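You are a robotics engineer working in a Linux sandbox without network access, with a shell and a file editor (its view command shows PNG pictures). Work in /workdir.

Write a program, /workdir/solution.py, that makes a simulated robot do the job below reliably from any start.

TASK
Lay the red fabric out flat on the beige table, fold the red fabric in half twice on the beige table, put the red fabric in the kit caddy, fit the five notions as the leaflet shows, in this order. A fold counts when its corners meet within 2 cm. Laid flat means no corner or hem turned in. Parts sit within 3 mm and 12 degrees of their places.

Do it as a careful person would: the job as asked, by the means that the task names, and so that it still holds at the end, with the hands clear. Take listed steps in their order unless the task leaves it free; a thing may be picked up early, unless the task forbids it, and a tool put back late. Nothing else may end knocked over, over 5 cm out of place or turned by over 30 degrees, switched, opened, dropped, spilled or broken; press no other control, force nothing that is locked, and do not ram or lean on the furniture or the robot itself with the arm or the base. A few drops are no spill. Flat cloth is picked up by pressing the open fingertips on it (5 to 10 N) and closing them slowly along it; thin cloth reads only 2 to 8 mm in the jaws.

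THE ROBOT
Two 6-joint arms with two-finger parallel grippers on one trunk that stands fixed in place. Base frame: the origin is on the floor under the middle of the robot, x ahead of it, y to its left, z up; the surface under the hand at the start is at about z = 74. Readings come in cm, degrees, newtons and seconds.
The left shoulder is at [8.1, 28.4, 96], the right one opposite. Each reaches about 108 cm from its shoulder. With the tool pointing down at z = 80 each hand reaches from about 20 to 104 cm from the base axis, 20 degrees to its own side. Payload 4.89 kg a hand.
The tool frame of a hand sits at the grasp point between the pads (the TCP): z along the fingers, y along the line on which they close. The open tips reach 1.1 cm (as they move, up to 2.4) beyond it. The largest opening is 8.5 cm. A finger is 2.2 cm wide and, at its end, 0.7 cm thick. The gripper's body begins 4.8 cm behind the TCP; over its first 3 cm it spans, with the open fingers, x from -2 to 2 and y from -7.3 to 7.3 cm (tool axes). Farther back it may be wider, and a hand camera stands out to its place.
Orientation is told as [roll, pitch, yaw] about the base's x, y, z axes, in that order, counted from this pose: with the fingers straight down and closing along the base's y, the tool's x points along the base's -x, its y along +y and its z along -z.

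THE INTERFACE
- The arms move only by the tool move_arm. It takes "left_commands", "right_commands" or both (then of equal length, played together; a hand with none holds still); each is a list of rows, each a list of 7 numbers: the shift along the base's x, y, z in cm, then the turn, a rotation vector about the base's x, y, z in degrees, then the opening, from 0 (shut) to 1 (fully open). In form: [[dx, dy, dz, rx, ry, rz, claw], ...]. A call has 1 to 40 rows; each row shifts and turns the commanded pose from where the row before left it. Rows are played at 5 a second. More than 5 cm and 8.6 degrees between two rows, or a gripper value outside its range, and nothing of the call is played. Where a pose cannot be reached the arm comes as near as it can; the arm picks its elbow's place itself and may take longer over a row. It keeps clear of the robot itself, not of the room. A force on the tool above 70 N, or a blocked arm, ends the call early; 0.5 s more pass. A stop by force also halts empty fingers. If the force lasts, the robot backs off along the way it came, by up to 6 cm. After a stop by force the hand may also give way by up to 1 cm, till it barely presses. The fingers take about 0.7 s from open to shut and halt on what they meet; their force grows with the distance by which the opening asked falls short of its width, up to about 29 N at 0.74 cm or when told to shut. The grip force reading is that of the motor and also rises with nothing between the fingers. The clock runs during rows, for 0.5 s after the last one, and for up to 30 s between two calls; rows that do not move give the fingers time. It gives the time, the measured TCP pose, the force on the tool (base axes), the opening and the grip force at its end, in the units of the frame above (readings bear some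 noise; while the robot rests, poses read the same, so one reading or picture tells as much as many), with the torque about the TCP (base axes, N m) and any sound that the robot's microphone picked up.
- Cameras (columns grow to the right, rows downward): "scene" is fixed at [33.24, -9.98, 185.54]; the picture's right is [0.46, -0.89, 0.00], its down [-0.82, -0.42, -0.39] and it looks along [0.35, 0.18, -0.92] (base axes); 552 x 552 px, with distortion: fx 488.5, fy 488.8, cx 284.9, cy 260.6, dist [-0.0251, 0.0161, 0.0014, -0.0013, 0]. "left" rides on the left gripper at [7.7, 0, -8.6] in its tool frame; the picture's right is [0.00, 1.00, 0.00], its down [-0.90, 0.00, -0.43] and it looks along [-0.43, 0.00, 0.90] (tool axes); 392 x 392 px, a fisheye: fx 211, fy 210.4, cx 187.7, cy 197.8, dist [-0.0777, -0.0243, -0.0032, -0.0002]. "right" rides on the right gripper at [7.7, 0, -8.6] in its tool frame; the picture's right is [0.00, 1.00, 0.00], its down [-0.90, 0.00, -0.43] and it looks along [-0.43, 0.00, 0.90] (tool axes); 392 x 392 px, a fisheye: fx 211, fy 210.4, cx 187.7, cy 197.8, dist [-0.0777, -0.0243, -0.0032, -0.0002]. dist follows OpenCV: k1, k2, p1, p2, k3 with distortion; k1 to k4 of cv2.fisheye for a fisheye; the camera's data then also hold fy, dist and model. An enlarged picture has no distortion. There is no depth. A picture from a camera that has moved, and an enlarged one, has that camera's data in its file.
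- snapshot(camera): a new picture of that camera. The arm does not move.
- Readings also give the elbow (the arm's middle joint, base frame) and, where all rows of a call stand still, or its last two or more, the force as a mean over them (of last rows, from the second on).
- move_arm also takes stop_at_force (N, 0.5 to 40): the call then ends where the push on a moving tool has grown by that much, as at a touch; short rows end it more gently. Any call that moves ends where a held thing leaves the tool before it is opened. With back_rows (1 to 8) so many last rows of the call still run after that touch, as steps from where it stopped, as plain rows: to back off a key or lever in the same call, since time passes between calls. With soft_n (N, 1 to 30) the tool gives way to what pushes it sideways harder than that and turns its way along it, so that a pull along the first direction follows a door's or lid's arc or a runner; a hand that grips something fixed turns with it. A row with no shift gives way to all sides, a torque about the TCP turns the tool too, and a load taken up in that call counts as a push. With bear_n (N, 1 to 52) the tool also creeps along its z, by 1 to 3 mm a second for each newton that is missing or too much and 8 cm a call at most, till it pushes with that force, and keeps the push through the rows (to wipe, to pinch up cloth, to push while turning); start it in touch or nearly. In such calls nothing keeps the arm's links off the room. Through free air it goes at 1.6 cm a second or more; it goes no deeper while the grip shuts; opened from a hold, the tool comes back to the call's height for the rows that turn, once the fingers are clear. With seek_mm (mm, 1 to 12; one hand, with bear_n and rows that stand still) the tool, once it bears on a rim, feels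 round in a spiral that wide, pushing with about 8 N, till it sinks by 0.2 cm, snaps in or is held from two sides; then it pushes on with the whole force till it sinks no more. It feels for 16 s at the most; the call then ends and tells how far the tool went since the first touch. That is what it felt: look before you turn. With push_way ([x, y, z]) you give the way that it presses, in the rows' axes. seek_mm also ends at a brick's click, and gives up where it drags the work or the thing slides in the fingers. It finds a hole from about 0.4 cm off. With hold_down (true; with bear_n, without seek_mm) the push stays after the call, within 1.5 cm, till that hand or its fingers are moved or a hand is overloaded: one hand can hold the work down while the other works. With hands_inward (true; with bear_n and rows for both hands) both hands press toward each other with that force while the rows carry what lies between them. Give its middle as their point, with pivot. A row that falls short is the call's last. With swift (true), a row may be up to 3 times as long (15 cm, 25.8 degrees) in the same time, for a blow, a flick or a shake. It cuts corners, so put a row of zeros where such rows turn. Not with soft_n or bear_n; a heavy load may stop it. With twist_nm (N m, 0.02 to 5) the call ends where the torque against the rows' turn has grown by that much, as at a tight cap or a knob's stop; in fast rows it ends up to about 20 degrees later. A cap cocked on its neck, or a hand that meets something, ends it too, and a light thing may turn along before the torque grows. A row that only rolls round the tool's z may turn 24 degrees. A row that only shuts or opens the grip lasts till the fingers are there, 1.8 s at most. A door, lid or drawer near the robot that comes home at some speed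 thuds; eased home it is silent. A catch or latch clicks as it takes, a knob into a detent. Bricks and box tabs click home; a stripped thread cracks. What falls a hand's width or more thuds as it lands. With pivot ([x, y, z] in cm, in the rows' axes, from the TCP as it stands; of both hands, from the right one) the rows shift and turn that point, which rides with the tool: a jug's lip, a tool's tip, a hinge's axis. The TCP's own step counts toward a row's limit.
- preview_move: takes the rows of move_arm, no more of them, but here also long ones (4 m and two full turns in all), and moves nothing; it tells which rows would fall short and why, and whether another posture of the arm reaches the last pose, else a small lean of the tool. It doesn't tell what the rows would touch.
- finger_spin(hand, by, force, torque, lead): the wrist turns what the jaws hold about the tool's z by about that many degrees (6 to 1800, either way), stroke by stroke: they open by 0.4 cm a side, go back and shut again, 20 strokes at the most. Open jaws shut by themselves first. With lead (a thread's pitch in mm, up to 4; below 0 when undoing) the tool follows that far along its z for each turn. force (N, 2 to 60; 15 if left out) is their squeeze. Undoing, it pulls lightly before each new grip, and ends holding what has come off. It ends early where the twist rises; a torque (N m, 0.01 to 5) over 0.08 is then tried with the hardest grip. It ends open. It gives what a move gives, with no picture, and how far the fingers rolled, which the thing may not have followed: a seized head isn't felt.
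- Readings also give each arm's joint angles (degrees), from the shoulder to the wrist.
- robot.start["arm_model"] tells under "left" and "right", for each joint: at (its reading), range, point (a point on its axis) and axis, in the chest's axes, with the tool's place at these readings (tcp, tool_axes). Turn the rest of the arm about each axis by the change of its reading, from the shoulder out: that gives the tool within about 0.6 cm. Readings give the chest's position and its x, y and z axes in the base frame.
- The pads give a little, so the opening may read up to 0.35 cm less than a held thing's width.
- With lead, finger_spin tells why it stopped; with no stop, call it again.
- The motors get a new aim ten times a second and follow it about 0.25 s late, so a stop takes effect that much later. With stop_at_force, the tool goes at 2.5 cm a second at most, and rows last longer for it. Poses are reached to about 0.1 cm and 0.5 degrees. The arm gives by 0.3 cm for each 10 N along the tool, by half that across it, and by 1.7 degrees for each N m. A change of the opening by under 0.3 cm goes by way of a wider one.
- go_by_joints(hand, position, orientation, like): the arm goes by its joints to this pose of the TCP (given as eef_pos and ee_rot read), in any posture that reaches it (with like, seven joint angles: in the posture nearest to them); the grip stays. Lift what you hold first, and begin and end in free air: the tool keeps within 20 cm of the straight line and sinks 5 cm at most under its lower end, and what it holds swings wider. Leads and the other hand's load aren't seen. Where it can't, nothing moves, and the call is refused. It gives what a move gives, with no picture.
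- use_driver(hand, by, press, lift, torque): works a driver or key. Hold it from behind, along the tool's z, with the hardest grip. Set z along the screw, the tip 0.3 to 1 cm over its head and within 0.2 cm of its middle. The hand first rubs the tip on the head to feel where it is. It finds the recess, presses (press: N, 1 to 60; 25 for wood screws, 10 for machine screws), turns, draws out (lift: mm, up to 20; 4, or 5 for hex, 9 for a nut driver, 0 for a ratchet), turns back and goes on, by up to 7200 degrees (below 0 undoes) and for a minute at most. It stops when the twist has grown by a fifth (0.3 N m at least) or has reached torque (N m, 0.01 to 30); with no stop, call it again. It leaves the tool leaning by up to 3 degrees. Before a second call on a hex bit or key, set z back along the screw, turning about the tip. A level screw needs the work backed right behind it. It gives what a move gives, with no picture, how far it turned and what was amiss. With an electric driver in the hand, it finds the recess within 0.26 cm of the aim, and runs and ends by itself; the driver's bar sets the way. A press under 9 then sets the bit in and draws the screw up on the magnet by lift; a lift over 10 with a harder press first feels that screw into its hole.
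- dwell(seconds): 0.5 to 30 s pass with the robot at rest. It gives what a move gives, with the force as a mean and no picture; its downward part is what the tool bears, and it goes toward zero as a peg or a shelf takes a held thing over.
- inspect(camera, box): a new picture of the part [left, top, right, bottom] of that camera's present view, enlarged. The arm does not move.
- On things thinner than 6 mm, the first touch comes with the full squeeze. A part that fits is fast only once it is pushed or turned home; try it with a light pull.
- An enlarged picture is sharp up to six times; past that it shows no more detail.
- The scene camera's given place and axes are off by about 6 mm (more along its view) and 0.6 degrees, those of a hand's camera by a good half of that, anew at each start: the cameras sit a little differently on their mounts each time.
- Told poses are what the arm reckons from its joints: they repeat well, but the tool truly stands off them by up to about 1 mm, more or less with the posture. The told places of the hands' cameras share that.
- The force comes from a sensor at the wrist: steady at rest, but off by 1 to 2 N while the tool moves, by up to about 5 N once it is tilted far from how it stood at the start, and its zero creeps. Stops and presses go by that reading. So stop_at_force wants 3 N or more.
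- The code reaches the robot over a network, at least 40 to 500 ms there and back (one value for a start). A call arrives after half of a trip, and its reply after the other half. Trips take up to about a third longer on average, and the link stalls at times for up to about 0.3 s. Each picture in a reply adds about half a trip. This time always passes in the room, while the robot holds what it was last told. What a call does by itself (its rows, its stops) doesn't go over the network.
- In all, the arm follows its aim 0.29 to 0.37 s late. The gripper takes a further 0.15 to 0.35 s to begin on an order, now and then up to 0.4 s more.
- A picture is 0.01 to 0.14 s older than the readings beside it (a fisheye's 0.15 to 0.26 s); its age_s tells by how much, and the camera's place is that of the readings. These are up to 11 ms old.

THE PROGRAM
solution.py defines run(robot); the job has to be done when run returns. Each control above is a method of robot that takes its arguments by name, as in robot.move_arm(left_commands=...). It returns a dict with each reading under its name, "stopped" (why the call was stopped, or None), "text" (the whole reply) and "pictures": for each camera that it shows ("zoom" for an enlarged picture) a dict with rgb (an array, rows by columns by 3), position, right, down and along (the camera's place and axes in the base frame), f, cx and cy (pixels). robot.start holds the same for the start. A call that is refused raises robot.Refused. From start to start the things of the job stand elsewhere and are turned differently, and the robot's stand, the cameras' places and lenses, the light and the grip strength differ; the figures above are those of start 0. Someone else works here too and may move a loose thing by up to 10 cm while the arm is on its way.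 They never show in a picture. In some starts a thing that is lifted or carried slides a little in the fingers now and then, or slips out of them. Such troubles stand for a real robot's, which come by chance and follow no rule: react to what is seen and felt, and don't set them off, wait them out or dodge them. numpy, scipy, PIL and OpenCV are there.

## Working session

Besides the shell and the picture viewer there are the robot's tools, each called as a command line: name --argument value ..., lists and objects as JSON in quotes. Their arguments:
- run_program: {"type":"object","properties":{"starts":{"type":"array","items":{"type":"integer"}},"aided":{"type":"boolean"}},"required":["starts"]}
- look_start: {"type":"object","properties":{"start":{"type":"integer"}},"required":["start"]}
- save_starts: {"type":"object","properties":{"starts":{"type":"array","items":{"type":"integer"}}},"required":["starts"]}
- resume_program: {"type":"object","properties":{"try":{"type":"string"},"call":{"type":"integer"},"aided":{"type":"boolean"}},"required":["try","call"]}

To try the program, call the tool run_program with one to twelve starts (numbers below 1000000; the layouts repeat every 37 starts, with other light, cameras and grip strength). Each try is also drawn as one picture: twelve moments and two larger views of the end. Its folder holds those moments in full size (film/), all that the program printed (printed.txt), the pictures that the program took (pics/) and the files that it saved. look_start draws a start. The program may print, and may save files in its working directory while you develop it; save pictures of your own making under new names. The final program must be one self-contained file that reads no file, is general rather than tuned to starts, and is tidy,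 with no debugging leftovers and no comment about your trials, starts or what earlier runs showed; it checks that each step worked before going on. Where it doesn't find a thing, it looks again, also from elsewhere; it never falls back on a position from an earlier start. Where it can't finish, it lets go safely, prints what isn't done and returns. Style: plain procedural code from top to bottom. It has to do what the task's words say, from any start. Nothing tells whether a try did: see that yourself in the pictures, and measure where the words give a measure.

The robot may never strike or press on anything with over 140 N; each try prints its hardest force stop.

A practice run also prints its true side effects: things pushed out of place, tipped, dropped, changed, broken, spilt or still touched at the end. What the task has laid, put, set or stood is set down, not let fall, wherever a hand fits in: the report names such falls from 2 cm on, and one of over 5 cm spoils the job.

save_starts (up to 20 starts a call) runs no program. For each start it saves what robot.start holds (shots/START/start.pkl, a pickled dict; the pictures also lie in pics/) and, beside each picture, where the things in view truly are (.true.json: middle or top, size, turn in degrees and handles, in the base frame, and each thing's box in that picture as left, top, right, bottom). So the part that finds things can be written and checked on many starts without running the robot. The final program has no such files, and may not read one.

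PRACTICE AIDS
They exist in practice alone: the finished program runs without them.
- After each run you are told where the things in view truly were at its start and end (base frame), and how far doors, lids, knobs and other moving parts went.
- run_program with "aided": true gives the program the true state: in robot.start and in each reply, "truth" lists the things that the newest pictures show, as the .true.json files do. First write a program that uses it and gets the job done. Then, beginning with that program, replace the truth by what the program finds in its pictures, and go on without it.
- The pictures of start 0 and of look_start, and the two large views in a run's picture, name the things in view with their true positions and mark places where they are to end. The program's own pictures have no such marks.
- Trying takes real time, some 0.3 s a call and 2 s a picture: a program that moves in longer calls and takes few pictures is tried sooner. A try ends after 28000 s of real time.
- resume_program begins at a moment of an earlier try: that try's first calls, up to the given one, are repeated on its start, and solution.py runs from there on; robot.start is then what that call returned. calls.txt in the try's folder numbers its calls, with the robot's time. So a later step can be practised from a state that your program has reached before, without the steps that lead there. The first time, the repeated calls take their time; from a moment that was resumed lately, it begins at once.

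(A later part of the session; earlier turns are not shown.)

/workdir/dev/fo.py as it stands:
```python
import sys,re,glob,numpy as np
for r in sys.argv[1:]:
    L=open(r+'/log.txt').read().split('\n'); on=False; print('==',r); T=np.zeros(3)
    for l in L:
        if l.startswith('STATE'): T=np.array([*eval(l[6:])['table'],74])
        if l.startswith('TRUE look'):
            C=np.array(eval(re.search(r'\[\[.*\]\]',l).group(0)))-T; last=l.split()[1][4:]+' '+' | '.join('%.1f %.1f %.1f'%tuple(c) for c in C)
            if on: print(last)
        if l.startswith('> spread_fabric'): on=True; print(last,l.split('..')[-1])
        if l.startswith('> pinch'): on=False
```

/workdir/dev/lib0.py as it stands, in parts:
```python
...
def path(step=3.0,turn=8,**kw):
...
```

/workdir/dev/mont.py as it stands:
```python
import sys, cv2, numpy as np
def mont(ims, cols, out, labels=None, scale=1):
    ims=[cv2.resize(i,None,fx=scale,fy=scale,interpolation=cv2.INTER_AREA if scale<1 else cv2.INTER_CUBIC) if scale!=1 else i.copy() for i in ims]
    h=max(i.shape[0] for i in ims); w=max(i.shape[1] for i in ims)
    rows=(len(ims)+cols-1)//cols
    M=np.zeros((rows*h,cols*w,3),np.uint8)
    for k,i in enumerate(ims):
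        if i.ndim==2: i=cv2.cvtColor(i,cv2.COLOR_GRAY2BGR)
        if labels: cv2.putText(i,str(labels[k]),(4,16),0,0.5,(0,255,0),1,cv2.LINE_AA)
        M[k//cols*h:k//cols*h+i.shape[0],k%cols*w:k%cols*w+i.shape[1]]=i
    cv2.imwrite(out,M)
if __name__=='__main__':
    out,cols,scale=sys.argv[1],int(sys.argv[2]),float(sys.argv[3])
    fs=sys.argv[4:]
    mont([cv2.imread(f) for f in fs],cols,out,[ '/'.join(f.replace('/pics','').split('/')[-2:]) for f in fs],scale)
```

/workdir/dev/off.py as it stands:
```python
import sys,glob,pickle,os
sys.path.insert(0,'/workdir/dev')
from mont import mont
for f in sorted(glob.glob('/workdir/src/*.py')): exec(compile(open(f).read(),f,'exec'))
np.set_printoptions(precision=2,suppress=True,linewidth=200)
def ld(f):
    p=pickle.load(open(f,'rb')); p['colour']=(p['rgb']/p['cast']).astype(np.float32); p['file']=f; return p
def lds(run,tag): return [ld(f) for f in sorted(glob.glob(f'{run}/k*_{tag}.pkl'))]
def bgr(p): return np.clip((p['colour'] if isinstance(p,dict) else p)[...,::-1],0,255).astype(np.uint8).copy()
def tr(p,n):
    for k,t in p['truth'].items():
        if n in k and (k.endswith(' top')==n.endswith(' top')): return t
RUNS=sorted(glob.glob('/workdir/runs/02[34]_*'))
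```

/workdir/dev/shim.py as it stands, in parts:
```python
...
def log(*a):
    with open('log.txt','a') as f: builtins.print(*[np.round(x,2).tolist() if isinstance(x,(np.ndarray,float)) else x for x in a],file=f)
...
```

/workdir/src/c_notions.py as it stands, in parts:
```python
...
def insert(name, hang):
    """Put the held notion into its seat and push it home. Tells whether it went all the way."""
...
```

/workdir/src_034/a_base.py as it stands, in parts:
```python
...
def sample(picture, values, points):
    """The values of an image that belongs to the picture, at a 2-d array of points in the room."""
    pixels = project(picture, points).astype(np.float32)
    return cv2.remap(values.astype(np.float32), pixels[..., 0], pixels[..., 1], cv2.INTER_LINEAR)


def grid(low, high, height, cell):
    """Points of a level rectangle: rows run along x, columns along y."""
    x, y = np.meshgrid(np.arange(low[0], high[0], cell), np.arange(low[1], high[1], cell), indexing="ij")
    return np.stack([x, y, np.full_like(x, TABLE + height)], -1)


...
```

View /workdir/v/a.png

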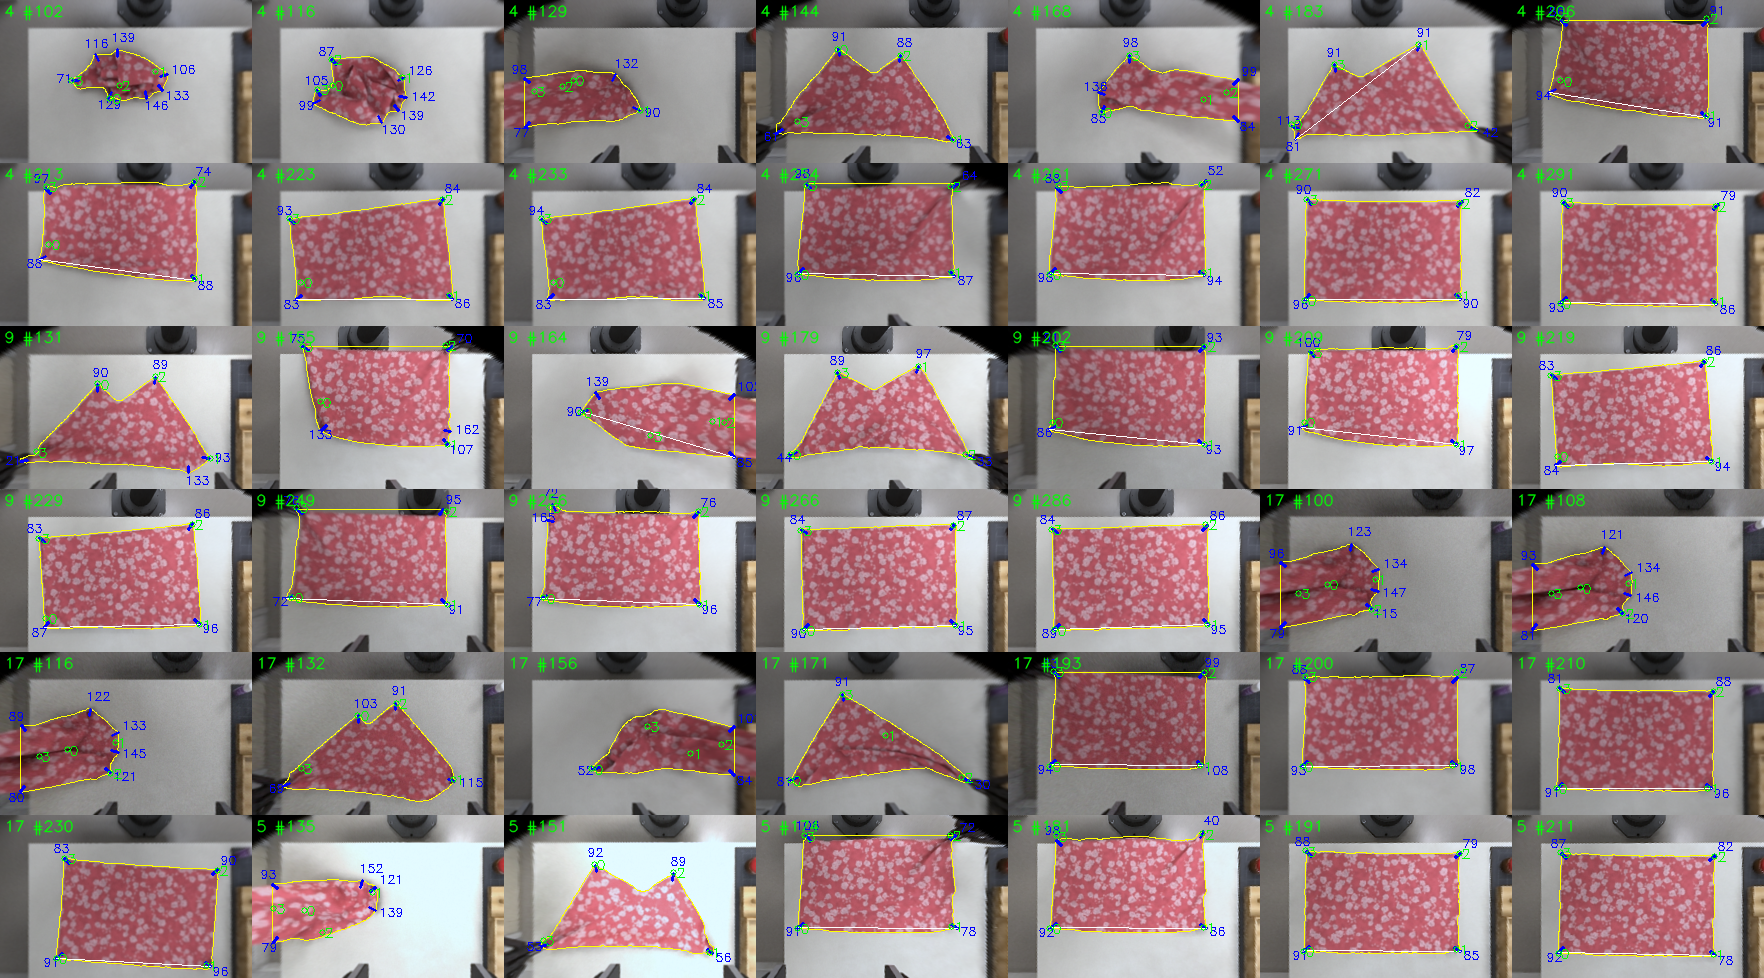

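```bash
cd /workdir && python3 dev/fo.py runs/036_start{6,16,17,4,9}; cat dev/z.py; grep -E '^  #(54[3-9]|55[0-2]) ' runs/036_start6/log.txt | cut -c1-150
```

```text
== runs/036_start6
#435 32.2 5.2 0.1 | 32.2 50.8 0.1 | 2.5 50.7 0.3 | 2.6 5.2 0.1  [[60.86, -21.85], -0.33, 29.28, 45.43]
#445 28.0 5.3 0.1 | 27.6 50.9 0.1 | -1.9 50.5 -0.7 | -1.3 4.9 -0.8
#449 28.0 5.3 0.1 | 27.6 50.9 0.1 | -1.9 50.5 -0.7 | -1.3 4.9 -0.8
#478 27.6 5.3 0.3 | 27.2 50.8 0.1 | 27.6 50.5 0.3 | 28.2 5.6 0.3
#490 27.6 5.3 0.2 | 27.2 50.8 0.1 | 27.6 50.5 0.2 | 28.1 5.5 0.2
#498 27.4 -1.6 -0.2 | 27.2 44.1 0.1 | 27.6 43.8 0.2 | 27.9 -1.4 0.1
#511 27.3 43.3 1.0 | 27.2 44.1 0.1 | 27.5 43.8 0.1 | 27.5 44.0 0.3
#520 27.3 43.4 0.9 | 27.2 44.1 0.1 | 27.5 43.8 0.1 | 27.5 44.0 0.3
#538 -1.8 49.2 0.8 | -1.9 49.0 -1.4 | -2.2 49.4 -0.3 | -2.4 49.4 -0.3
#542 -1.8 49.2 0.8 | -1.9 49.0 -1.4 | -2.2 49.4 -0.3 | -2.4 49.4 -0.3
#555 24.1 64.9 3.1 | 27.3 65.6 1.1 | 24.3 64.2 1.7 | 24.1 64.3 2.3
== runs/036_start16
#210 32.1 4.9 0.1 | 32.3 50.7 0.1 | 2.6 50.9 0.4 | 2.2 5.2 0.1  [[76.01, -21.91], -0.14, 29.21, 45.36]
#220 27.6 5.0 0.1 | 27.8 50.6 0.1 | -1.8 50.8 -0.6 | -2.1 5.2 -0.5
#237 27.4 4.9 0.1 | 27.7 50.7 0.1 | 27.8 50.5 0.2 | 26.8 6.6 0.2
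#249 28.3 4.3 0.1 | 27.8 50.0 0.1 | 27.9 49.8 0.2 | 27.2 5.7 0.2
#257 27.8 -1.8 -0.3 | 28.3 43.8 0.1 | 28.5 43.6 0.2 | 26.8 -0.5 0.1
#270 27.9 43.8 1.4 | 28.3 43.8 0.1 | 28.4 43.7 0.1 | 26.9 42.9 0.9
#279 28.0 44.0 0.6 | 28.3 43.8 0.1 | 28.4 43.7 0.1 | 26.8 42.8 0.4
#298 -2.4 49.5 0.0 | -2.0 49.8 -0.8 | -2.0 49.9 -0.7 | -1.3 48.3 0.2
#312 24.7 63.9 2.8 | 24.7 63.6 1.1 | 24.3 63.6 1.2 | 25.4 64.7 2.1
== runs/036_start17
#230 34.3 8.5 0.1 | 36.3 52.7 1.4 | 8.2 56.0 0.9 | 4.8 11.1 0.8  [[75.0, -17.37], -4.21, 29.22, 45.23]
#240 27.6 5.1 0.1 | 26.3 49.3 1.4 | -2.0 50.7 -0.8 | -1.9 5.4 -0.8
#254 26.0 5.2 0.1 | 30.7 49.8 0.1 | 32.8 49.1 0.4 | 25.4 6.8 0.2
#266 26.8 4.5 0.1 | 31.3 49.9 0.1 | 32.8 48.6 0.1 | 25.8 5.8 0.2
#274 29.7 -1.4 -0.6 | 28.8 44.1 0.1 | 30.4 42.9 0.1 | 28.6 -0.4 0.0
#287 29.9 43.8 1.2 | 28.8 44.1 0.1 | 30.2 43.4 0.1 | 28.7 43.1 1.0
#296 29.9 43.9 0.8 | 28.9 44.1 0.1 | 30.3 43.4 0.1 | 28.6 43.0 0.6
#315 -2.4 49.4 0.6 | -2.1 48.2 -1.0 | -1.7 49.7 -0.4 | -1.5 48.2 0.5
#328 23.9 64.1 2.4 | 25.7 63.3 1.1 | 24.1 63.6 1.1 | 25.0 64.9 1.9
== runs/036_start4
#291 33.2 6.3 0.1 | 32.7 51.7 1.5 | 4.7 51.8 1.7 | 3.5 7.1 0.1  [[67.48, -20.55], -0.84, 29.55, 45.48]
#301 27.8 5.0 0.1 | 26.7 50.3 1.5 | -1.9 50.6 0.7 | -1.7 5.4 -0.9
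#319 26.8 4.9 0.1 | 30.6 50.0 0.6 | 30.5 50.1 0.6 | 27.7 5.6 0.5
#331 26.8 4.9 0.1 | 30.8 50.0 0.1 | 30.7 50.2 0.1 | 27.6 5.5 0.1
#339 28.2 -1.3 -0.9 | 28.9 44.0 0.1 | 28.7 44.2 0.1 | 29.0 -1.0 -0.1
#352 27.4 44.4 2.1 | 28.8 44.0 0.1 | 28.6 44.3 0.1 | 28.4 44.8 0.4
#361 27.6 44.8 1.4 | 28.8 44.0 0.1 | 28.6 44.3 0.1 | 28.4 44.8 0.4
#379 -2.1 48.5 1.3 | -1.2 49.7 -0.1 | -1.5 49.5 -0.2 | -2.0 49.3 0.2
#392 24.5 64.3 2.9 | 24.3 64.4 1.1 | 24.1 64.1 1.2 | 24.1 64.0 1.6
== runs/036_start9
#286 33.4 5.7 0.1 | 31.9 50.7 0.1 | 2.5 50.2 0.1 | 3.8 4.8 0.1  [[56.48, -16.85], 1.41, 29.66, 45.32]
#296 28.0 5.0 0.1 | 27.7 50.7 0.1 | -1.3 50.6 -1.0 | -1.3 5.1 -0.8
#326 27.6 5.0 0.1 | 27.2 50.8 0.1 | 28.0 50.4 0.5 | 28.3 5.6 0.4
#338 27.6 5.0 0.1 | 27.2 50.8 0.1 | 28.1 50.5 0.5 | 28.3 5.5 0.5
#346 27.6 -1.5 -0.2 | 27.1 44.4 0.1 | 28.0 44.0 0.5 | 28.3 -1.0 0.6
#359 27.6 43.2 1.2 | 27.2 44.3 0.1 | 27.9 44.0 0.4 | 27.9 43.5 0.5
#368 27.6 43.3 1.1 | 27.2 44.3 0.1 | 27.9 44.0 0.4 | 27.9 43.5 0.4
#386 -1.4 49.3 0.8 | -2.2 48.8 -0.7 | -2.1 49.5 -0.2 | -1.5 49.5 0.0
#390 -1.4 49.3 0.8 | -2.2 48.8 -0.7 | -2.1 49.5 -0.2 | -1.5 49.5 0.0
#403 24.2 64.1 2.0 | 25.2 63.0 1.1 | 24.3 63.1 1.6 | 24.2 63.9 1.6
from off import *
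ims=[];lab=[]
for a in sys.argv[2:]:
    r,n=a.split(':'); p=ld(glob.glob(f'runs/{r}/k{int(n):03d}_fab.pkl')[0]); t=tr(p,'red fabric'); c=p['line'].mean(0)
    pts=grid(c-15,c+15,t['centre'][2]-74,0.1); im=bgr(sample(p,p['colour'],pts))
    for i,q in enumerate(t['own_corners']): cv2.circle(im,tuple(int(v) for v in ((np.array(q[:2])-(c-15))*10)[::-1]),2,(0,255,0),1)
    ims.append(im); lab.append(a[4:])
mont(ims,int(sys.argv[1]),'v/a.png',lab)
  #543 t=1223 r2 [55.41, -57.88, 104.01] [0.0, -0.1, 0.1] F[-0.7, -0.1, 0.2] o8.53
  #545 t=1229 l20 [40.24, -7.84, 80.43] [44.7, 0.0, -90.8] F[0.7, -2.1, 0.8] o6.01
  #546 t=1233 l18 [44.54, -7.82, 78.24] [45.0, -0.2, -90.8] F[0.2, -2.0, 0.5] o6.01
  #547 t=1236 l12 [42.06, -7.77, 76.45] [45.1, 0.4, -90.9] F[0.5, -2.2, 1.5] o0.32
  #548 t=1245 l40 [67.89, 14.72, 103.37] [0.0, -0.1, -43.6] F[-0.4, -0.5, 0.0] o0.32
  #549 t=1254 l40 [74.94, 17.23, 80.78] [25.0, -0.1, -0.2] F[-0.5, -2.5, 0.3] o0.32
  #550 t=1256 l3 [74.85, 15.99, 78.29] [25.0, 0.1, -0.2] F[0.5, -2.4, 0.9] o0.32
  #551 t=1258 l4 [74.85, 16.0, 78.3] [25.0, 0.1, -0.2] F[0.4, -2.4, 0.5] o2.12
  #552 t=1262 l13 [74.87, 13.08, 88.35] [25.0, 0.1, -0.2] F[0.0, -2.3, 0.4] o2.12
```

```bash
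cd /workdir && cat > dev/zc.py <<'E'
from off import *
# zc.py cols run:call:corner
ims=[];lab=[]
for a in sys.argv[2:]:
    r,n,k=a.split(':'); p=ld(glob.glob(f'runs/{r}/k{int(n):03d}_fab.pkl')[0]); t=tr(p,'red fabric'); c=np.array(t['own_corners'][int(k)][:2])
    pts=grid(c-(16,9),c+(4,9),0.3,0.06); im=bgr(sample(p,p['colour'],pts))
    for i,q in enumerate(t['own_corners']): cv2.circle(im,tuple(int(v) for v in ((np.array(q[:2])-(c-(16,9)))/0.06)[::-1]),2,(0,255,0),1)
    ims.append(im); lab.append(a[4:])
mont(ims,int(sys.argv[1]),'v/a.png',lab)
E
python3 dev/zc.py 6 036_start16:237:0 036_start16:249:0 036_start17:254:0 036_start17:254:1 036_start4:319:0 036_start9:326:0; for s in 16 17 2 5 4 9 8; do grep -A3 -m1 '^> scoop' runs/036_start$s/log.txt | sed -n 3p | cut -c1-170; done
```

```text
  #232 t=478 l4 [84.27, -0.13, 77.23] [-22.8, -27.8, -78.9] F[-0.1, -0.6, 0.5] o2.08 r4 [83.83, -42.69, 77.04] [20.0, -0.2, 90.0] F[0.6, -0.9, 1.0] o2.08
  #249 t=528 l4 [78.84, -1.08, 77.0] [-19.8, -0.1, -90.0] F[0.7, 0.6, 0.6] o2.07 r4 [79.12, -41.74, 77.17] [20.8, 13.9, 95.3] F[-0.1, 1.6, -0.7] o2.07
  #302 t=584 l4 [79.58, 3.69, 77.03] [-20.2, -0.3, -90.0] F[-0.3, -0.9, 0.5] o2.08 r4 [79.12, -37.2, 77.18] [20.9, 14.2, 95.1] F[0.3, -1.0, -0.1] o2.08
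  #229 t=396 l4 [79.02, 13.72, 77.05] [-19.9, -0.1, -89.9] F[-0.9, 1.5, 0.5] o2.09 r4 [78.79, -27.36, 77.03] [20.0, -0.2, 90.1] F[-0.2, -0.5, 0.5] o2.09
  #314 t=661 l4 [74.06, -1.16, 76.98] [-20.1, 0.1, -90.1] F[0.0, -0.1, -0.7] o2.08 r4 [74.34, -41.21, 77.13] [27.0, 41.6, 108.7] F[-1.9, -1.4, 1.3] o2.08
  #321 t=611 l4 [64.6, 4.02, 77.08] [-20.4, 0.4, -89.7] F[-1.2, 0.6, 0.7] o2.04 r4 [63.91, -35.98, 77.23] [-0.2, 45.1, 89.7] F[-1.4, 1.7, -2.2] o2.08
  #201 t=346 l4 [69.37, 3.52, 77.13] [-20.4, 0.0, -90.1] F[0.9, -0.6, 0.2] o2.08 r4 [68.16, -36.17, 77.14] [13.8, 44.0, 99.7] F[0.3, -0.8, -1.9] o2.08
```

View /workdir/v/a.png

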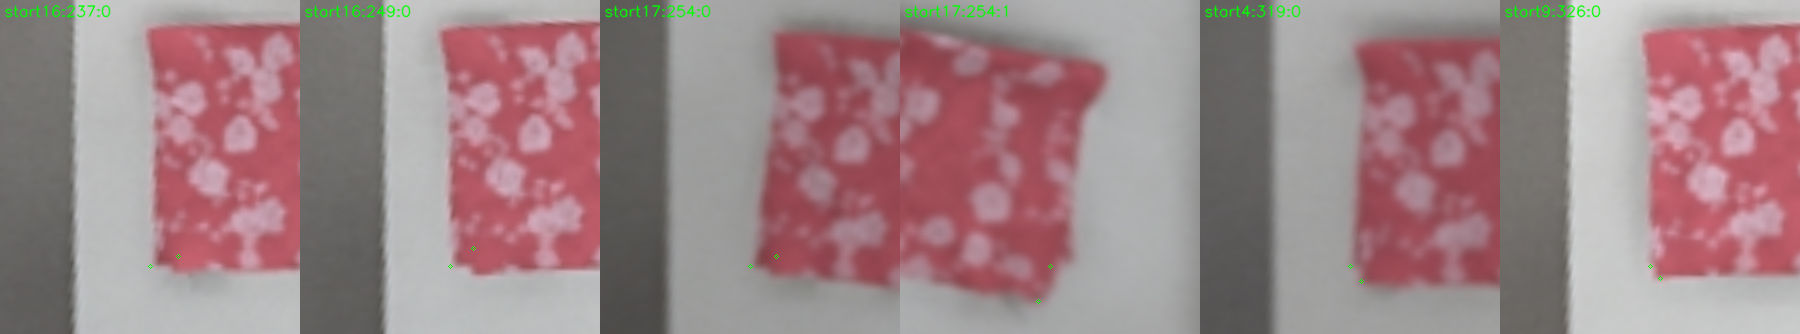

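```bash
cd /workdir && awk '/look#210/{f=1} f{print} /look#230/{exit}' runs/036_start17/log.txt | cut -c1-150; echo;  awk '/look#271/{f=1} f{print} /look#291/{exit}' runs/036_start4/log.txt | grep TRUE | cut -c1-150; for s in 0 1 2 3 5 6 8 9 13 16; do grep -E '^TRUE|^> spread' runs/036_start$s/log.txt | grep -B2 -m1 '^> spread' | grep TRUE | cut -c6-140; done
```

```text
TRUE look#210 area 1340 [[85.8, -44.8, 74.1], [85.7, -0.3, 75.2], [57.1, 1.3, 74.8], [56.2, -43.8, 74.8]] 30:29.6 21:28.6 32:45.1 01:44.5 31:52.6 02:5
  #211 t=428 r11 [82.9, -41.25, 77.72] [0.0, 0.3, 44.0] F[-0.7, -0.2, -0.6] o0.00
  #212 t=431 r9 [82.93, -41.32, 76.56] [0.0, 0.2, 44.0] F[-0.3, 0.0, -0.1] o0.00 stopped in row 8 (right hand): the force on the tool changed by as mu
  #213 t=434 r13 [84.99, -43.46, 76.52] [0.0, 0.2, 44.0] F[-2.0, -0.5, 3.1] o0.00
  #214 t=436 r2 [84.94, -43.43, 80.32] [0.0, 0.2, 44.0] F[-0.8, -0.6, -0.7] o0.00
  #215 t=440 r18 [59.74, -40.91, 77.84] [-0.2, -0.1, -45.6] F[-0.3, -0.5, -0.2] o0.00
  #216 t=442 r10 [59.76, -40.91, 76.53] [-0.2, -0.1, -45.5] F[-0.4, 0.0, 0.7] o0.00 stopped in row 8 (right hand): the force on the tool changed by as
  #217 t=446 r13 [57.56, -42.98, 76.52] [-0.1, -0.1, -45.5] F[-0.5, 0.6, 3.6] o0.00
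  #218 t=447 r2 [57.53, -42.97, 80.33] [-0.2, -0.1, -45.5] F[-0.6, -0.7, -1.3] o0.00
  #219 t=451 l14 [83.35, -1.83, 77.93] [-0.1, -4.2, -46.0] F[-0.4, -0.3, 0.6] o0.00
  #220 t=453 l10 [83.36, -1.86, 76.57] [-0.1, -4.1, -46.0] F[-0.8, -0.3, 1.5] o0.00 stopped in row 8 (left hand): the force on the tool changed by as 
  #221 t=457 l13 [85.49, 0.28, 76.58] [-0.1, -4.2, -46.0] F[0.0, -0.3, 3.4] o0.00
  #222 t=458 l2 [85.47, 0.28, 80.42] [-0.1, -4.2, -46.0] F[0.1, -0.5, 0.1] o0.00
  #223 t=463 l19 [60.28, -1.52, 77.77] [0.1, 0.0, 44.2] F[-0.1, 0.7, 0.8] o0.00
  #224 t=465 l9 [60.29, -1.53, 76.51] [0.1, 0.0, 44.2] F[0.1, -0.2, 1.7] o0.00 stopped in row 8 (left hand): the force on the tool changed by as much 
  #225 t=469 l13 [58.2, 0.69, 76.4] [0.1, 0.0, 44.3] F[-0.2, 0.4, 3.4] o0.00
  #226 t=470 l2 [58.21, 0.67, 80.31] [0.0, 0.0, 44.2] F[-0.2, -0.1, -0.2] o0.00
  #227 t=473 l11 [65.55, 28.08, 104.12] [-0.3, 0.2, -0.1] F[-0.2, -0.6, 0.4] o8.52 r11 [57.54, -43.01, 89.95] [-0.1, -0.1, -45.5] F[-0.7, -0.2, -0.6] 
  #229 t=476 r9 [75.55, -23.87, 104.04] [-0.1, -0.2, 0.0] F[-0.5, -0.4, -0.1] o8.52
TRUE look#230 area 1341 [[87.9, -41.4, 74.1], [89.9, 2.8, 75.4], [61.8, 6.1, 74.9], [58.4, -38.8, 74.8]] 30:29.6 21:28.3 32:45.0 01:44.3 31:52.2 02:54

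TRUE look#271 area 1358 [[80.8, -44.8, 74.1], [79.5, 0.5, 75.5], [52.3, 0.6, 75.7], [51.2, -44.2, 74.1]] 30:29.6 21:27.2 32:44.8 01:45.3 31:52.9 02:53
TRUE look#291 area 1363 [[81.7, -43.7, 74.1], [81.2, 1.7, 75.5], [53.2, 1.8, 75.7], [52.0, -42.9, 74.1]] 30:29.7 21:28.0 32:44.7 01:45.4 31:53.3 02:53
look#366 area 1356 [[75.7, -34.9, 74.1], [75.8, 10.9, 74.1], [46.3, 11.1, 74.1], [46.0, -34.3, 74.1]] 30:29.7 21:29.5 32:45.4 01:45.8 3
look#386 area 1357 [[75.7, -34.9, 74.1], [75.8, 10.9, 74.1], [46.3, 11.2, 74.1], [46.0, -34.4, 74.1]] 30:29.7 21:29.5 32:45.6 01:45.8 3
look#169 area 1363 [[70.6, -34.9, 74.1], [70.6, 10.9, 74.1], [41.1, 10.5, 74.1], [41.0, -34.7, 74.4]] 30:29.6 21:29.5 32:45.2 01:45.8 3
look#173 area 1334 [[70.6, -34.9, 74.1], [70.6, 10.9, 74.1], [41.1, 10.5, 74.1], [41.0, -34.7, 74.4]] 30:29.6 21:29.5 32:45.2 01:45.8 3
look#263 area 1354 [[56.0, -39.8, 74.1], [56.7, 5.5, 74.1], [86.2, 5.6, 74.1], [85.7, -39.9, 74.1]] 30:29.7 21:29.5 32:45.5 01:45.3 31:
look#283 area 1352 [[56.0, -39.8, 74.1], [56.7, 5.7, 74.1], [86.2, 5.5, 74.1], [85.7, -39.9, 74.1]] 30:29.7 21:29.5 32:45.4 01:45.5 31:
look#161 area 1351 [[75.8, -44.7, 74.1], [75.9, 1.1, 74.1], [46.2, 1.0, 74.4], [46.0, -44.7, 74.5]] 30:29.8 21:29.7 32:45.7 01:45.8 31:
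look#181 area 1356 [[75.8, -44.7, 74.1], [75.9, 1.1, 74.1], [46.1, 1.0, 74.3], [46.0, -44.6, 74.4]] 30:29.8 21:29.8 32:45.6 01:45.8 31:
look#191 area 1329 [[86.0, -30.0, 74.1], [85.2, 15.1, 76.2], [57.1, 15.9, 75.1], [56.3, -29.5, 74.1]] 30:29.7 21:28.1 32:45.4 01:45.2 3
look#211 area 1335 [[86.5, -29.2, 74.1], [86.8, 16.4, 75.4], [57.9, 16.9, 74.9], [56.8, -28.5, 74.1]] 30:29.7 21:28.9 32:45.4 01:45.6 3
look#415 area 1349 [[75.6, -44.6, 74.1], [75.5, 1.1, 74.1], [45.9, 0.9, 74.2], [46.0, -44.5, 74.1]] 30:29.6 21:29.6 32:45.4 01:45.7 31:
look#435 area 1351 [[75.6, -44.6, 74.1], [75.6, 1.0, 74.1], [45.9, 0.9, 74.3], [46.0, -44.6, 74.1]] 30:29.6 21:29.7 32:45.5 01:45.6 31:
look#163 area 1371 [[75.7, -39.8, 74.1], [75.7, 5.9, 74.1], [46.0, 5.8, 74.4], [45.8, -39.8, 74.1]] 30:29.9 21:29.7 32:45.6 01:45.7 31:
look#167 area 1341 [[75.7, -39.8, 74.1], [75.7, 5.9, 74.1], [46.0, 5.8, 74.4], [45.8, -39.8, 74.1]] 30:29.9 21:29.7 32:45.6 01:45.7 31:
look#266 area 1356 [[72.1, -38.9, 74.1], [70.5, 5.8, 74.1], [41.1, 5.3, 74.1], [42.6, -39.7, 74.1]] 30:29.5 21:29.4 32:45.0 01:44.7 31:
look#286 area 1364 [[71.9, -39.2, 74.1], [70.4, 5.8, 74.1], [41.0, 5.3, 74.1], [42.3, -40.1, 74.1]] 30:29.6 21:29.4 32:45.4 01:45.0 31:
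look#153 area 1345 [[70.8, -39.8, 74.1], [70.7, 6.0, 74.2], [40.9, 5.6, 74.1], [41.0, -39.8, 74.1]] 30:29.8 21:29.8 32:45.4 01:45.8 31:
look#173 area 1346 [[70.8, -39.8, 74.1], [70.7, 6.0, 74.2], [41.0, 5.7, 74.1], [41.0, -39.8, 74.1]] 30:29.8 21:29.7 32:45.5 01:45.8 31:
look#190 area 1347 [[90.7, -45.0, 74.1], [90.9, 0.8, 74.1], [61.3, 1.0, 74.5], [60.8, -44.7, 74.1]] 30:29.9 21:29.6 32:45.7 01:45.8 31:
look#210 area 1346 [[90.7, -45.0, 74.1], [90.9, 0.8, 74.1], [61.2, 1.0, 74.4], [60.8, -44.7, 74.1]] 30:29.9 21:29.7 32:45.7 01:45.8 31:
```

```bash
cd /workdir && grep -n -E 'insert.*glue|sight_notion.*glue' runs/036_start9/log.txt | tail -8 | cut -c1-120; awk '/> insert.*glue/{f=1} f{print} /Traceback/{if(f)exit}' runs/036_start9/log.txt | grep '^  #' | cut -c1-80 | tail -9; grep -n -B1 -A1 inspect runs/036_start9/calls.txt | awk -F'[ :]+' '{print}' | grep -E ' 10[0-9][0-9]\.' | head -5; head -3 runs/036_start9/calls.txt
```

```text
440:> sight_notion #511 t949 glue pen -> [[43.66, 29.98, 76.08], 0.3] [[0.16, 0.08, -1.82], 0, None]
450:> insert #519 t970 glue pen 5.78 -> True [1.08, 2.0]
459:> sight_notion #535 t988 glue pen -> None -
467:> sight_notion #557 t1006 glue pen -> None -
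475:> sight_notion #579 t1024 glue pen -> None -
483:> sight_notion #601 t1042 glue pen -> None -
491:> sight_notion #623 t1060 glue pen -> None -
499:> sight_notion #645 t1078 glue pen -> None -
  #618 t=1057 l6 [61.84, 58.06, 91.97] [0.1, 0.0, 0.1] F[-0.1, -0.1, -0.6] o8.48
  #621 t=1060 l11 [55.6, 22.17, 85.0] [-0.1, 0.0, 0.1] F[-0.7, 0.1, -1.0] o8.48
  #625 t=1063 l7 [63.86, 5.07, 92.05] [-0.1, 0.0, 0.1] F[-0.8, -0.6, -0.5] o8.48
  #628 t=1065 l6 [75.81, 12.0, 91.97] [-0.1, 0.0, -0.4] F[0.0, -0.1, -0.6] o8.48
  #631 t=1068 l6 [63.83, 24.03, 92.01] [0.1, 0.2, 0.1] F[-0.8, -0.5, -1.3] o8.48
  #634 t=1070 l6 [63.86, 38.05, 92.06] [0.0, -0.2, 0.0] F[-0.5, -0.6, -0.8] o8.4
  #637 t=1072 l7 [77.81, 50.07, 91.97] [0.0, -0.1, 0.0] F[-0.3, -0.2, -0.7] o8.4
  #640 t=1075 l6 [63.82, 58.03, 92.03] [0.0, -0.2, 0.0] F[-0.4, -0.6, -0.4] o8.4
  #643 t=1078 l11 [55.64, 22.19, 84.99] [0.2, 0.3, 0.0] F[-0.5, 0.0, -0.8] o8.48
555-555 1006.2 s move_arm
556:556 1006.4 s inspect
557-557 1006.6 s snapshot
577-577 1024.2 s move_arm
578:578 1024.3 s inspect
1 0.1 s preview_move
2 1.9 s move_arm
3 2.0 s snapshot
```

```bash
cd /workdir && python3 - <<'E'
import sys; sys.path.insert(0,'dev')
from mont import mont
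import cv2,glob,json
ims=[];lab=[]
for s,y in ((9,27),(13,27),(8,27)):
  fs=sorted(glob.glob(f'runs/036_start{s}/pics/*_zoom.png'),key=lambda f:int(f.split('/')[-1].split('_')[0]))
  calls=[int(l.split()[0]) for l in open(f'runs/036_start{s}/calls.txt') if 'inspect' in l]
  import re
  n=int(re.search(r'> insert #(\d+) t\d+ glue',open(f'runs/036_start{s}/log.txt').read()).group(1))
  sel=[(c,f) for c,f in zip(calls,fs) if c>n][2:4]
  n=int(re.search(r'> insert #(\d+) t\d+ chalk',open(f'runs/036_start{s}/log.txt').read()).group(1))
  sel+=[(c,f) for c,f in zip(calls,fs) if c>n][2:4]
  for c,f in sel: ims.append(cv2.resize(cv2.imread(f),(280,280))); lab.append(f'{s} #{c}')
mont(ims,6,'v/a.png',lab)
E
```

```text
(no output)
```

View /workdir/v/a.png

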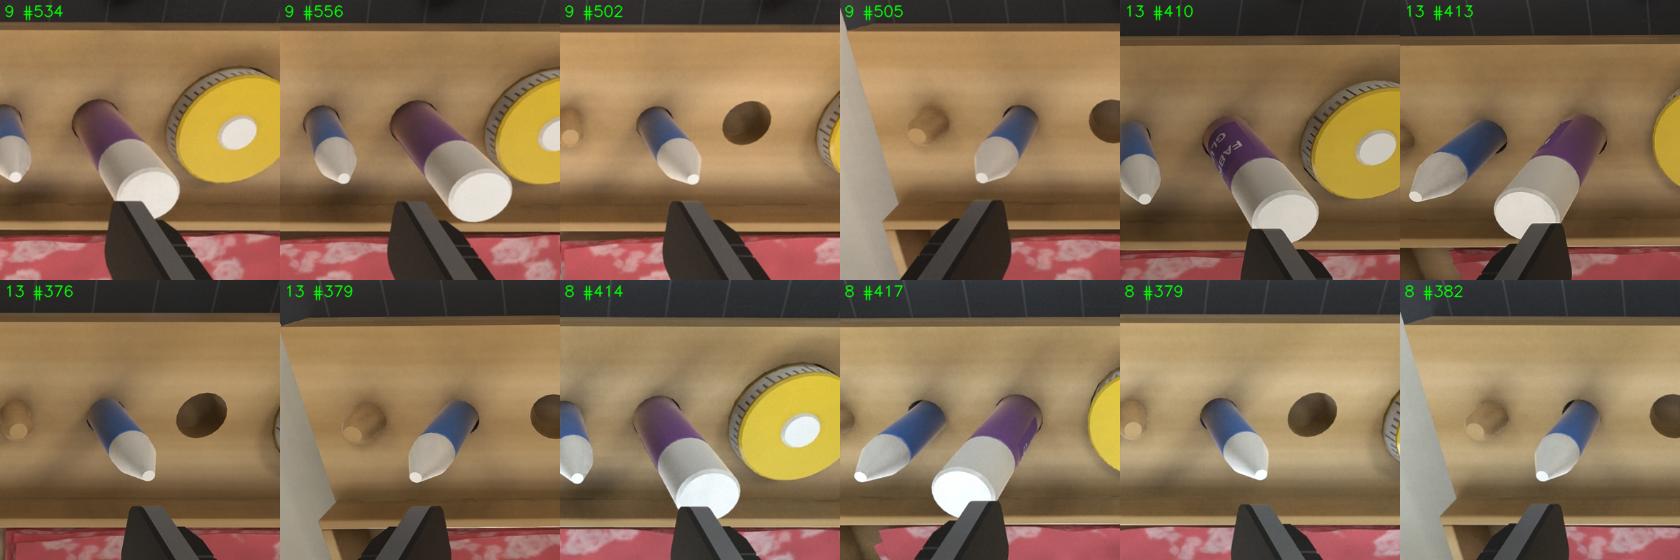

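```bash
cd /workdir && grep -h 'sight_notion.*thimble -> \[' runs/036_start*/log.txt | awk '{print $8,$9,$10,$11,$12,$13}' | sort | tr '\n' ';' | cut -c1-1800; echo;  grep -h 'sight_notion.*thimble -> \[' runs/034_start*/log.txt | awk '{print $9,$10,$11,$12,$13}' | sort | tr '\n' ';'; awk '/> fit_notion.*glue/{f=1} f{print} /> set_aside/{if(f)exit}' runs/036_start1/log.txt | grep -v 'o8.[45]' | cut -c1-200 | sed -n '2,20p'
```

```text
1.63, 75.05], 0.0] [[-0.13, 0.13, -0.05],;12.07, 74.98], 0.0] [[0.1, 0.07, -0.12],;13.78, 78.14], 3.14] [[-0.03, -0.02, 0.84],;13.78, 78.18], 3.18] [[-0.05, -0.02, 0.88],;13.78, 78.18], 3.18] [[-0.11, -0.02, 0.88],;13.99, 78.18], 3.18] [[-0.05, -0.01, 0.88],;14.01, 78.25], 3.25] [[-0.09, 0.11, 0.95],;14.02, 78.17], 3.17] [[-0.05, 0.02, 0.87],;14.02, 78.19], 3.19] [[-0.06, 0.12, 0.89],;14.02, 78.22], 3.22] [[-0.08, 0.02, 0.92],;14.02, 78.2], 3.2] [[-0.07, 0.02, 0.9],;14.04, 78.2], 3.2] [[-0.05, 0.04, 0.9],;14.08, 78.19], 3.19] [[-0.14, 0.08, 0.89],;14.08, 78.2], 3.2] [[-0.1, 0.08, 0.9],;14.09, 78.2], 3.2] [[-0.13, 0.09, 0.9],;14.1, 78.18], 3.18] [[-0.09, 0.1, 0.88],;15.04, 75.31], 0.3] [[-0.14, 0.14, -0.09],;15.06, 75.35], 0.29] [[-0.14, 0.06, -0.05],;15.06, 75.36], 0.29] [[-0.09, 0.06, -0.04],;15.13, 75.32], 0.3] [[-0.13, 0.13, -0.08],;15.2, 75.37], 0.3] [[-0.05, -0.0, -0.03],;18.92, 78.23], 3.23] [[0.06, 0.02, 0.93],;18.92, 78.24], 3.24] [[0.06, 0.02, 0.94],;18.96, 78.23], 3.23] [[-0.01, -0.04, 0.93],;18.97, 78.25], 3.25] [[-0.02, -0.03, 0.95],;18.99, 78.22], 3.22] [[0.0, -0.01, 0.92],;18.99, 78.25], 3.25] [[-0.01, -0.01, 0.95],;19.02, 78.28], 3.28] [[0.08, 0.02, 0.98],;19.03, 78.24], 3.24] [[0.09, 0.03, 0.94],;19.09, 78.26], 3.26] [[-0.01, -0.01, 0.96],;19.11, 78.2], 3.2] [[0.01, 0.01, 0.9],;20.04, 75.2], 0.27] [[0.11, 0.04, -0.2],;20.09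, 75.19], 0.27] [[0.07, -0.01, -0.21],;20.12, 75.25], 0.27] [[0.06, 0.02, -0.15],;20.12, 75.26], 0.27] [[0.09, 0.02, -0.14],;27.15, 75.37], 0.3] [[-0.16, 0.05, -0.03],;28.56, 75.4], 0.24] [[0.09, 0.06, 0.0],;28.57, 75.39], 0.27] [[0.08, 0.07, -0.01],;28.95, 75.36], 0.28] [[0.03, 0.05, -0.04],;28.96, 75.22], 0.28] [[0.05, 0.06, -0.18],;29.15, 78.1], 3.1] [[0.05, 0.15, 0.8],;30.84, 75.33], 0.3] [[-0.16, 0.04, -0.07],;40.47, 75.16], 0.09]

74.87], 0.0] [[-0.04, 0.12, -0.23],;74.91], 0.0] [[-0.08, 0.09, -0.19],;74.95], 0.0] [[-0.04, 0.06, -0.15],;74.96], 0.0] [[0.09, 0.07, -0.14],;75.13], 0.09] [[-0.12, -0.12, -0.17],;75.23], 0.27] [[0.13, 0.04, -0.17],;75.26], 0.3] [[-0.14, 0.07, -0.14],;75.27], 0.29] [[-0.06, -0.0, -0.13],;75.29], 0.07] [[-0.15, 0.03, -0.01],;75.29], 0.29] [[-0.0, 0.02, -0.11],;75.36], 0.27] [[0.09, -0.01, -0.04],;> sight_notion #420 t805 thimble -> [[47.36, 64.65, 74.74], 0.0] [[0.06, 0.05, -0.36], 0, None]
> plan_grip #420 t805 thimble [47.36, 64.65, 74.74] 0.0 -> [7.13, [[47.36, 64.65, 76.83], [0.0, 0.0, 90.0], 3.2], 2.83] 
  #421 t=809 l15 [47.37, 64.68, 79.34] [0.2, 0.0, 90.1] F[0.4, -0.4, 0.6] o3.20
  #422 t=811 l5 [47.35, 64.64, 77.1] [0.2, 0.0, 90.1] F[0.5, -0.2, 0.7] o3.20
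  #423 t=813 l2 [47.36, 64.62, 76.9] [0.2, 0.0, 90.1] F[0.4, 0.0, 0.6] o3.20
  #424 t=814 l2 [47.34, 64.66, 76.8] [-0.3, 0.3, 89.6] F[0.6, 0.1, 0.1] o3.20
  #425 t=815 l2 [47.35, 64.65, 76.8] [-0.1, -0.4, 90.1] F[0.6, 0.1, 0.4] o3.20
  #426 t=816 l2 [47.38, 64.68, 76.83] [0.2, 0.0, 90.1] F[0.5, -0.1, 0.0] o3.20
  #427 t=819 l5 [47.38, 64.68, 76.82] [0.2, 0.0, 90.1] F[0.6, -0.1, 0.3] o1.87
  #428 t=828 l40 [55.83, 24.02, 81.73] [-0.2, 0.2, 90.1] F[0.8, -0.3, 0.8] o0.00
  #429 t=829 l1 [55.82, 24.02, 81.75] [-0.2, 0.2, 90.1] F[0.9, 0.0, 0.5] o0.00 stopped in row 1 (left hand): the held thing left the tool; the commanded pose is now the measured one
> insert #429 t829 thimble 2.83 -> False [4.92, 0.0]
  #430 t=831 l3 [55.82, 24.03, 81.75] [-0.2, 0.2, 90.1] F[0.8, -0.1, 0.7] o2.59
  #431 t=833 l4 [55.81, 24.04, 84.76] [-0.3, 0.2, 90.1] F[0.4, -0.2, 0.1] o2.59
  #432 t=834 l1 [55.81, 24.05, 85.99] [-0.3, 0.2, 90.1] F[0.6, 0.0, -0.3] o2.59
> find_caddy #441 t845 -> None [-10.42, 0.06, 0.02]
> sight_notion #445 t850 thimble -> None -
> sight_notion #451 t855 thimble -> [[50.29, 28.56, 75.4], 0.24] [[0.09, 0.06, 0.0], 0, None]
> sits_in_seat #451 t855 thimble -> False 
```

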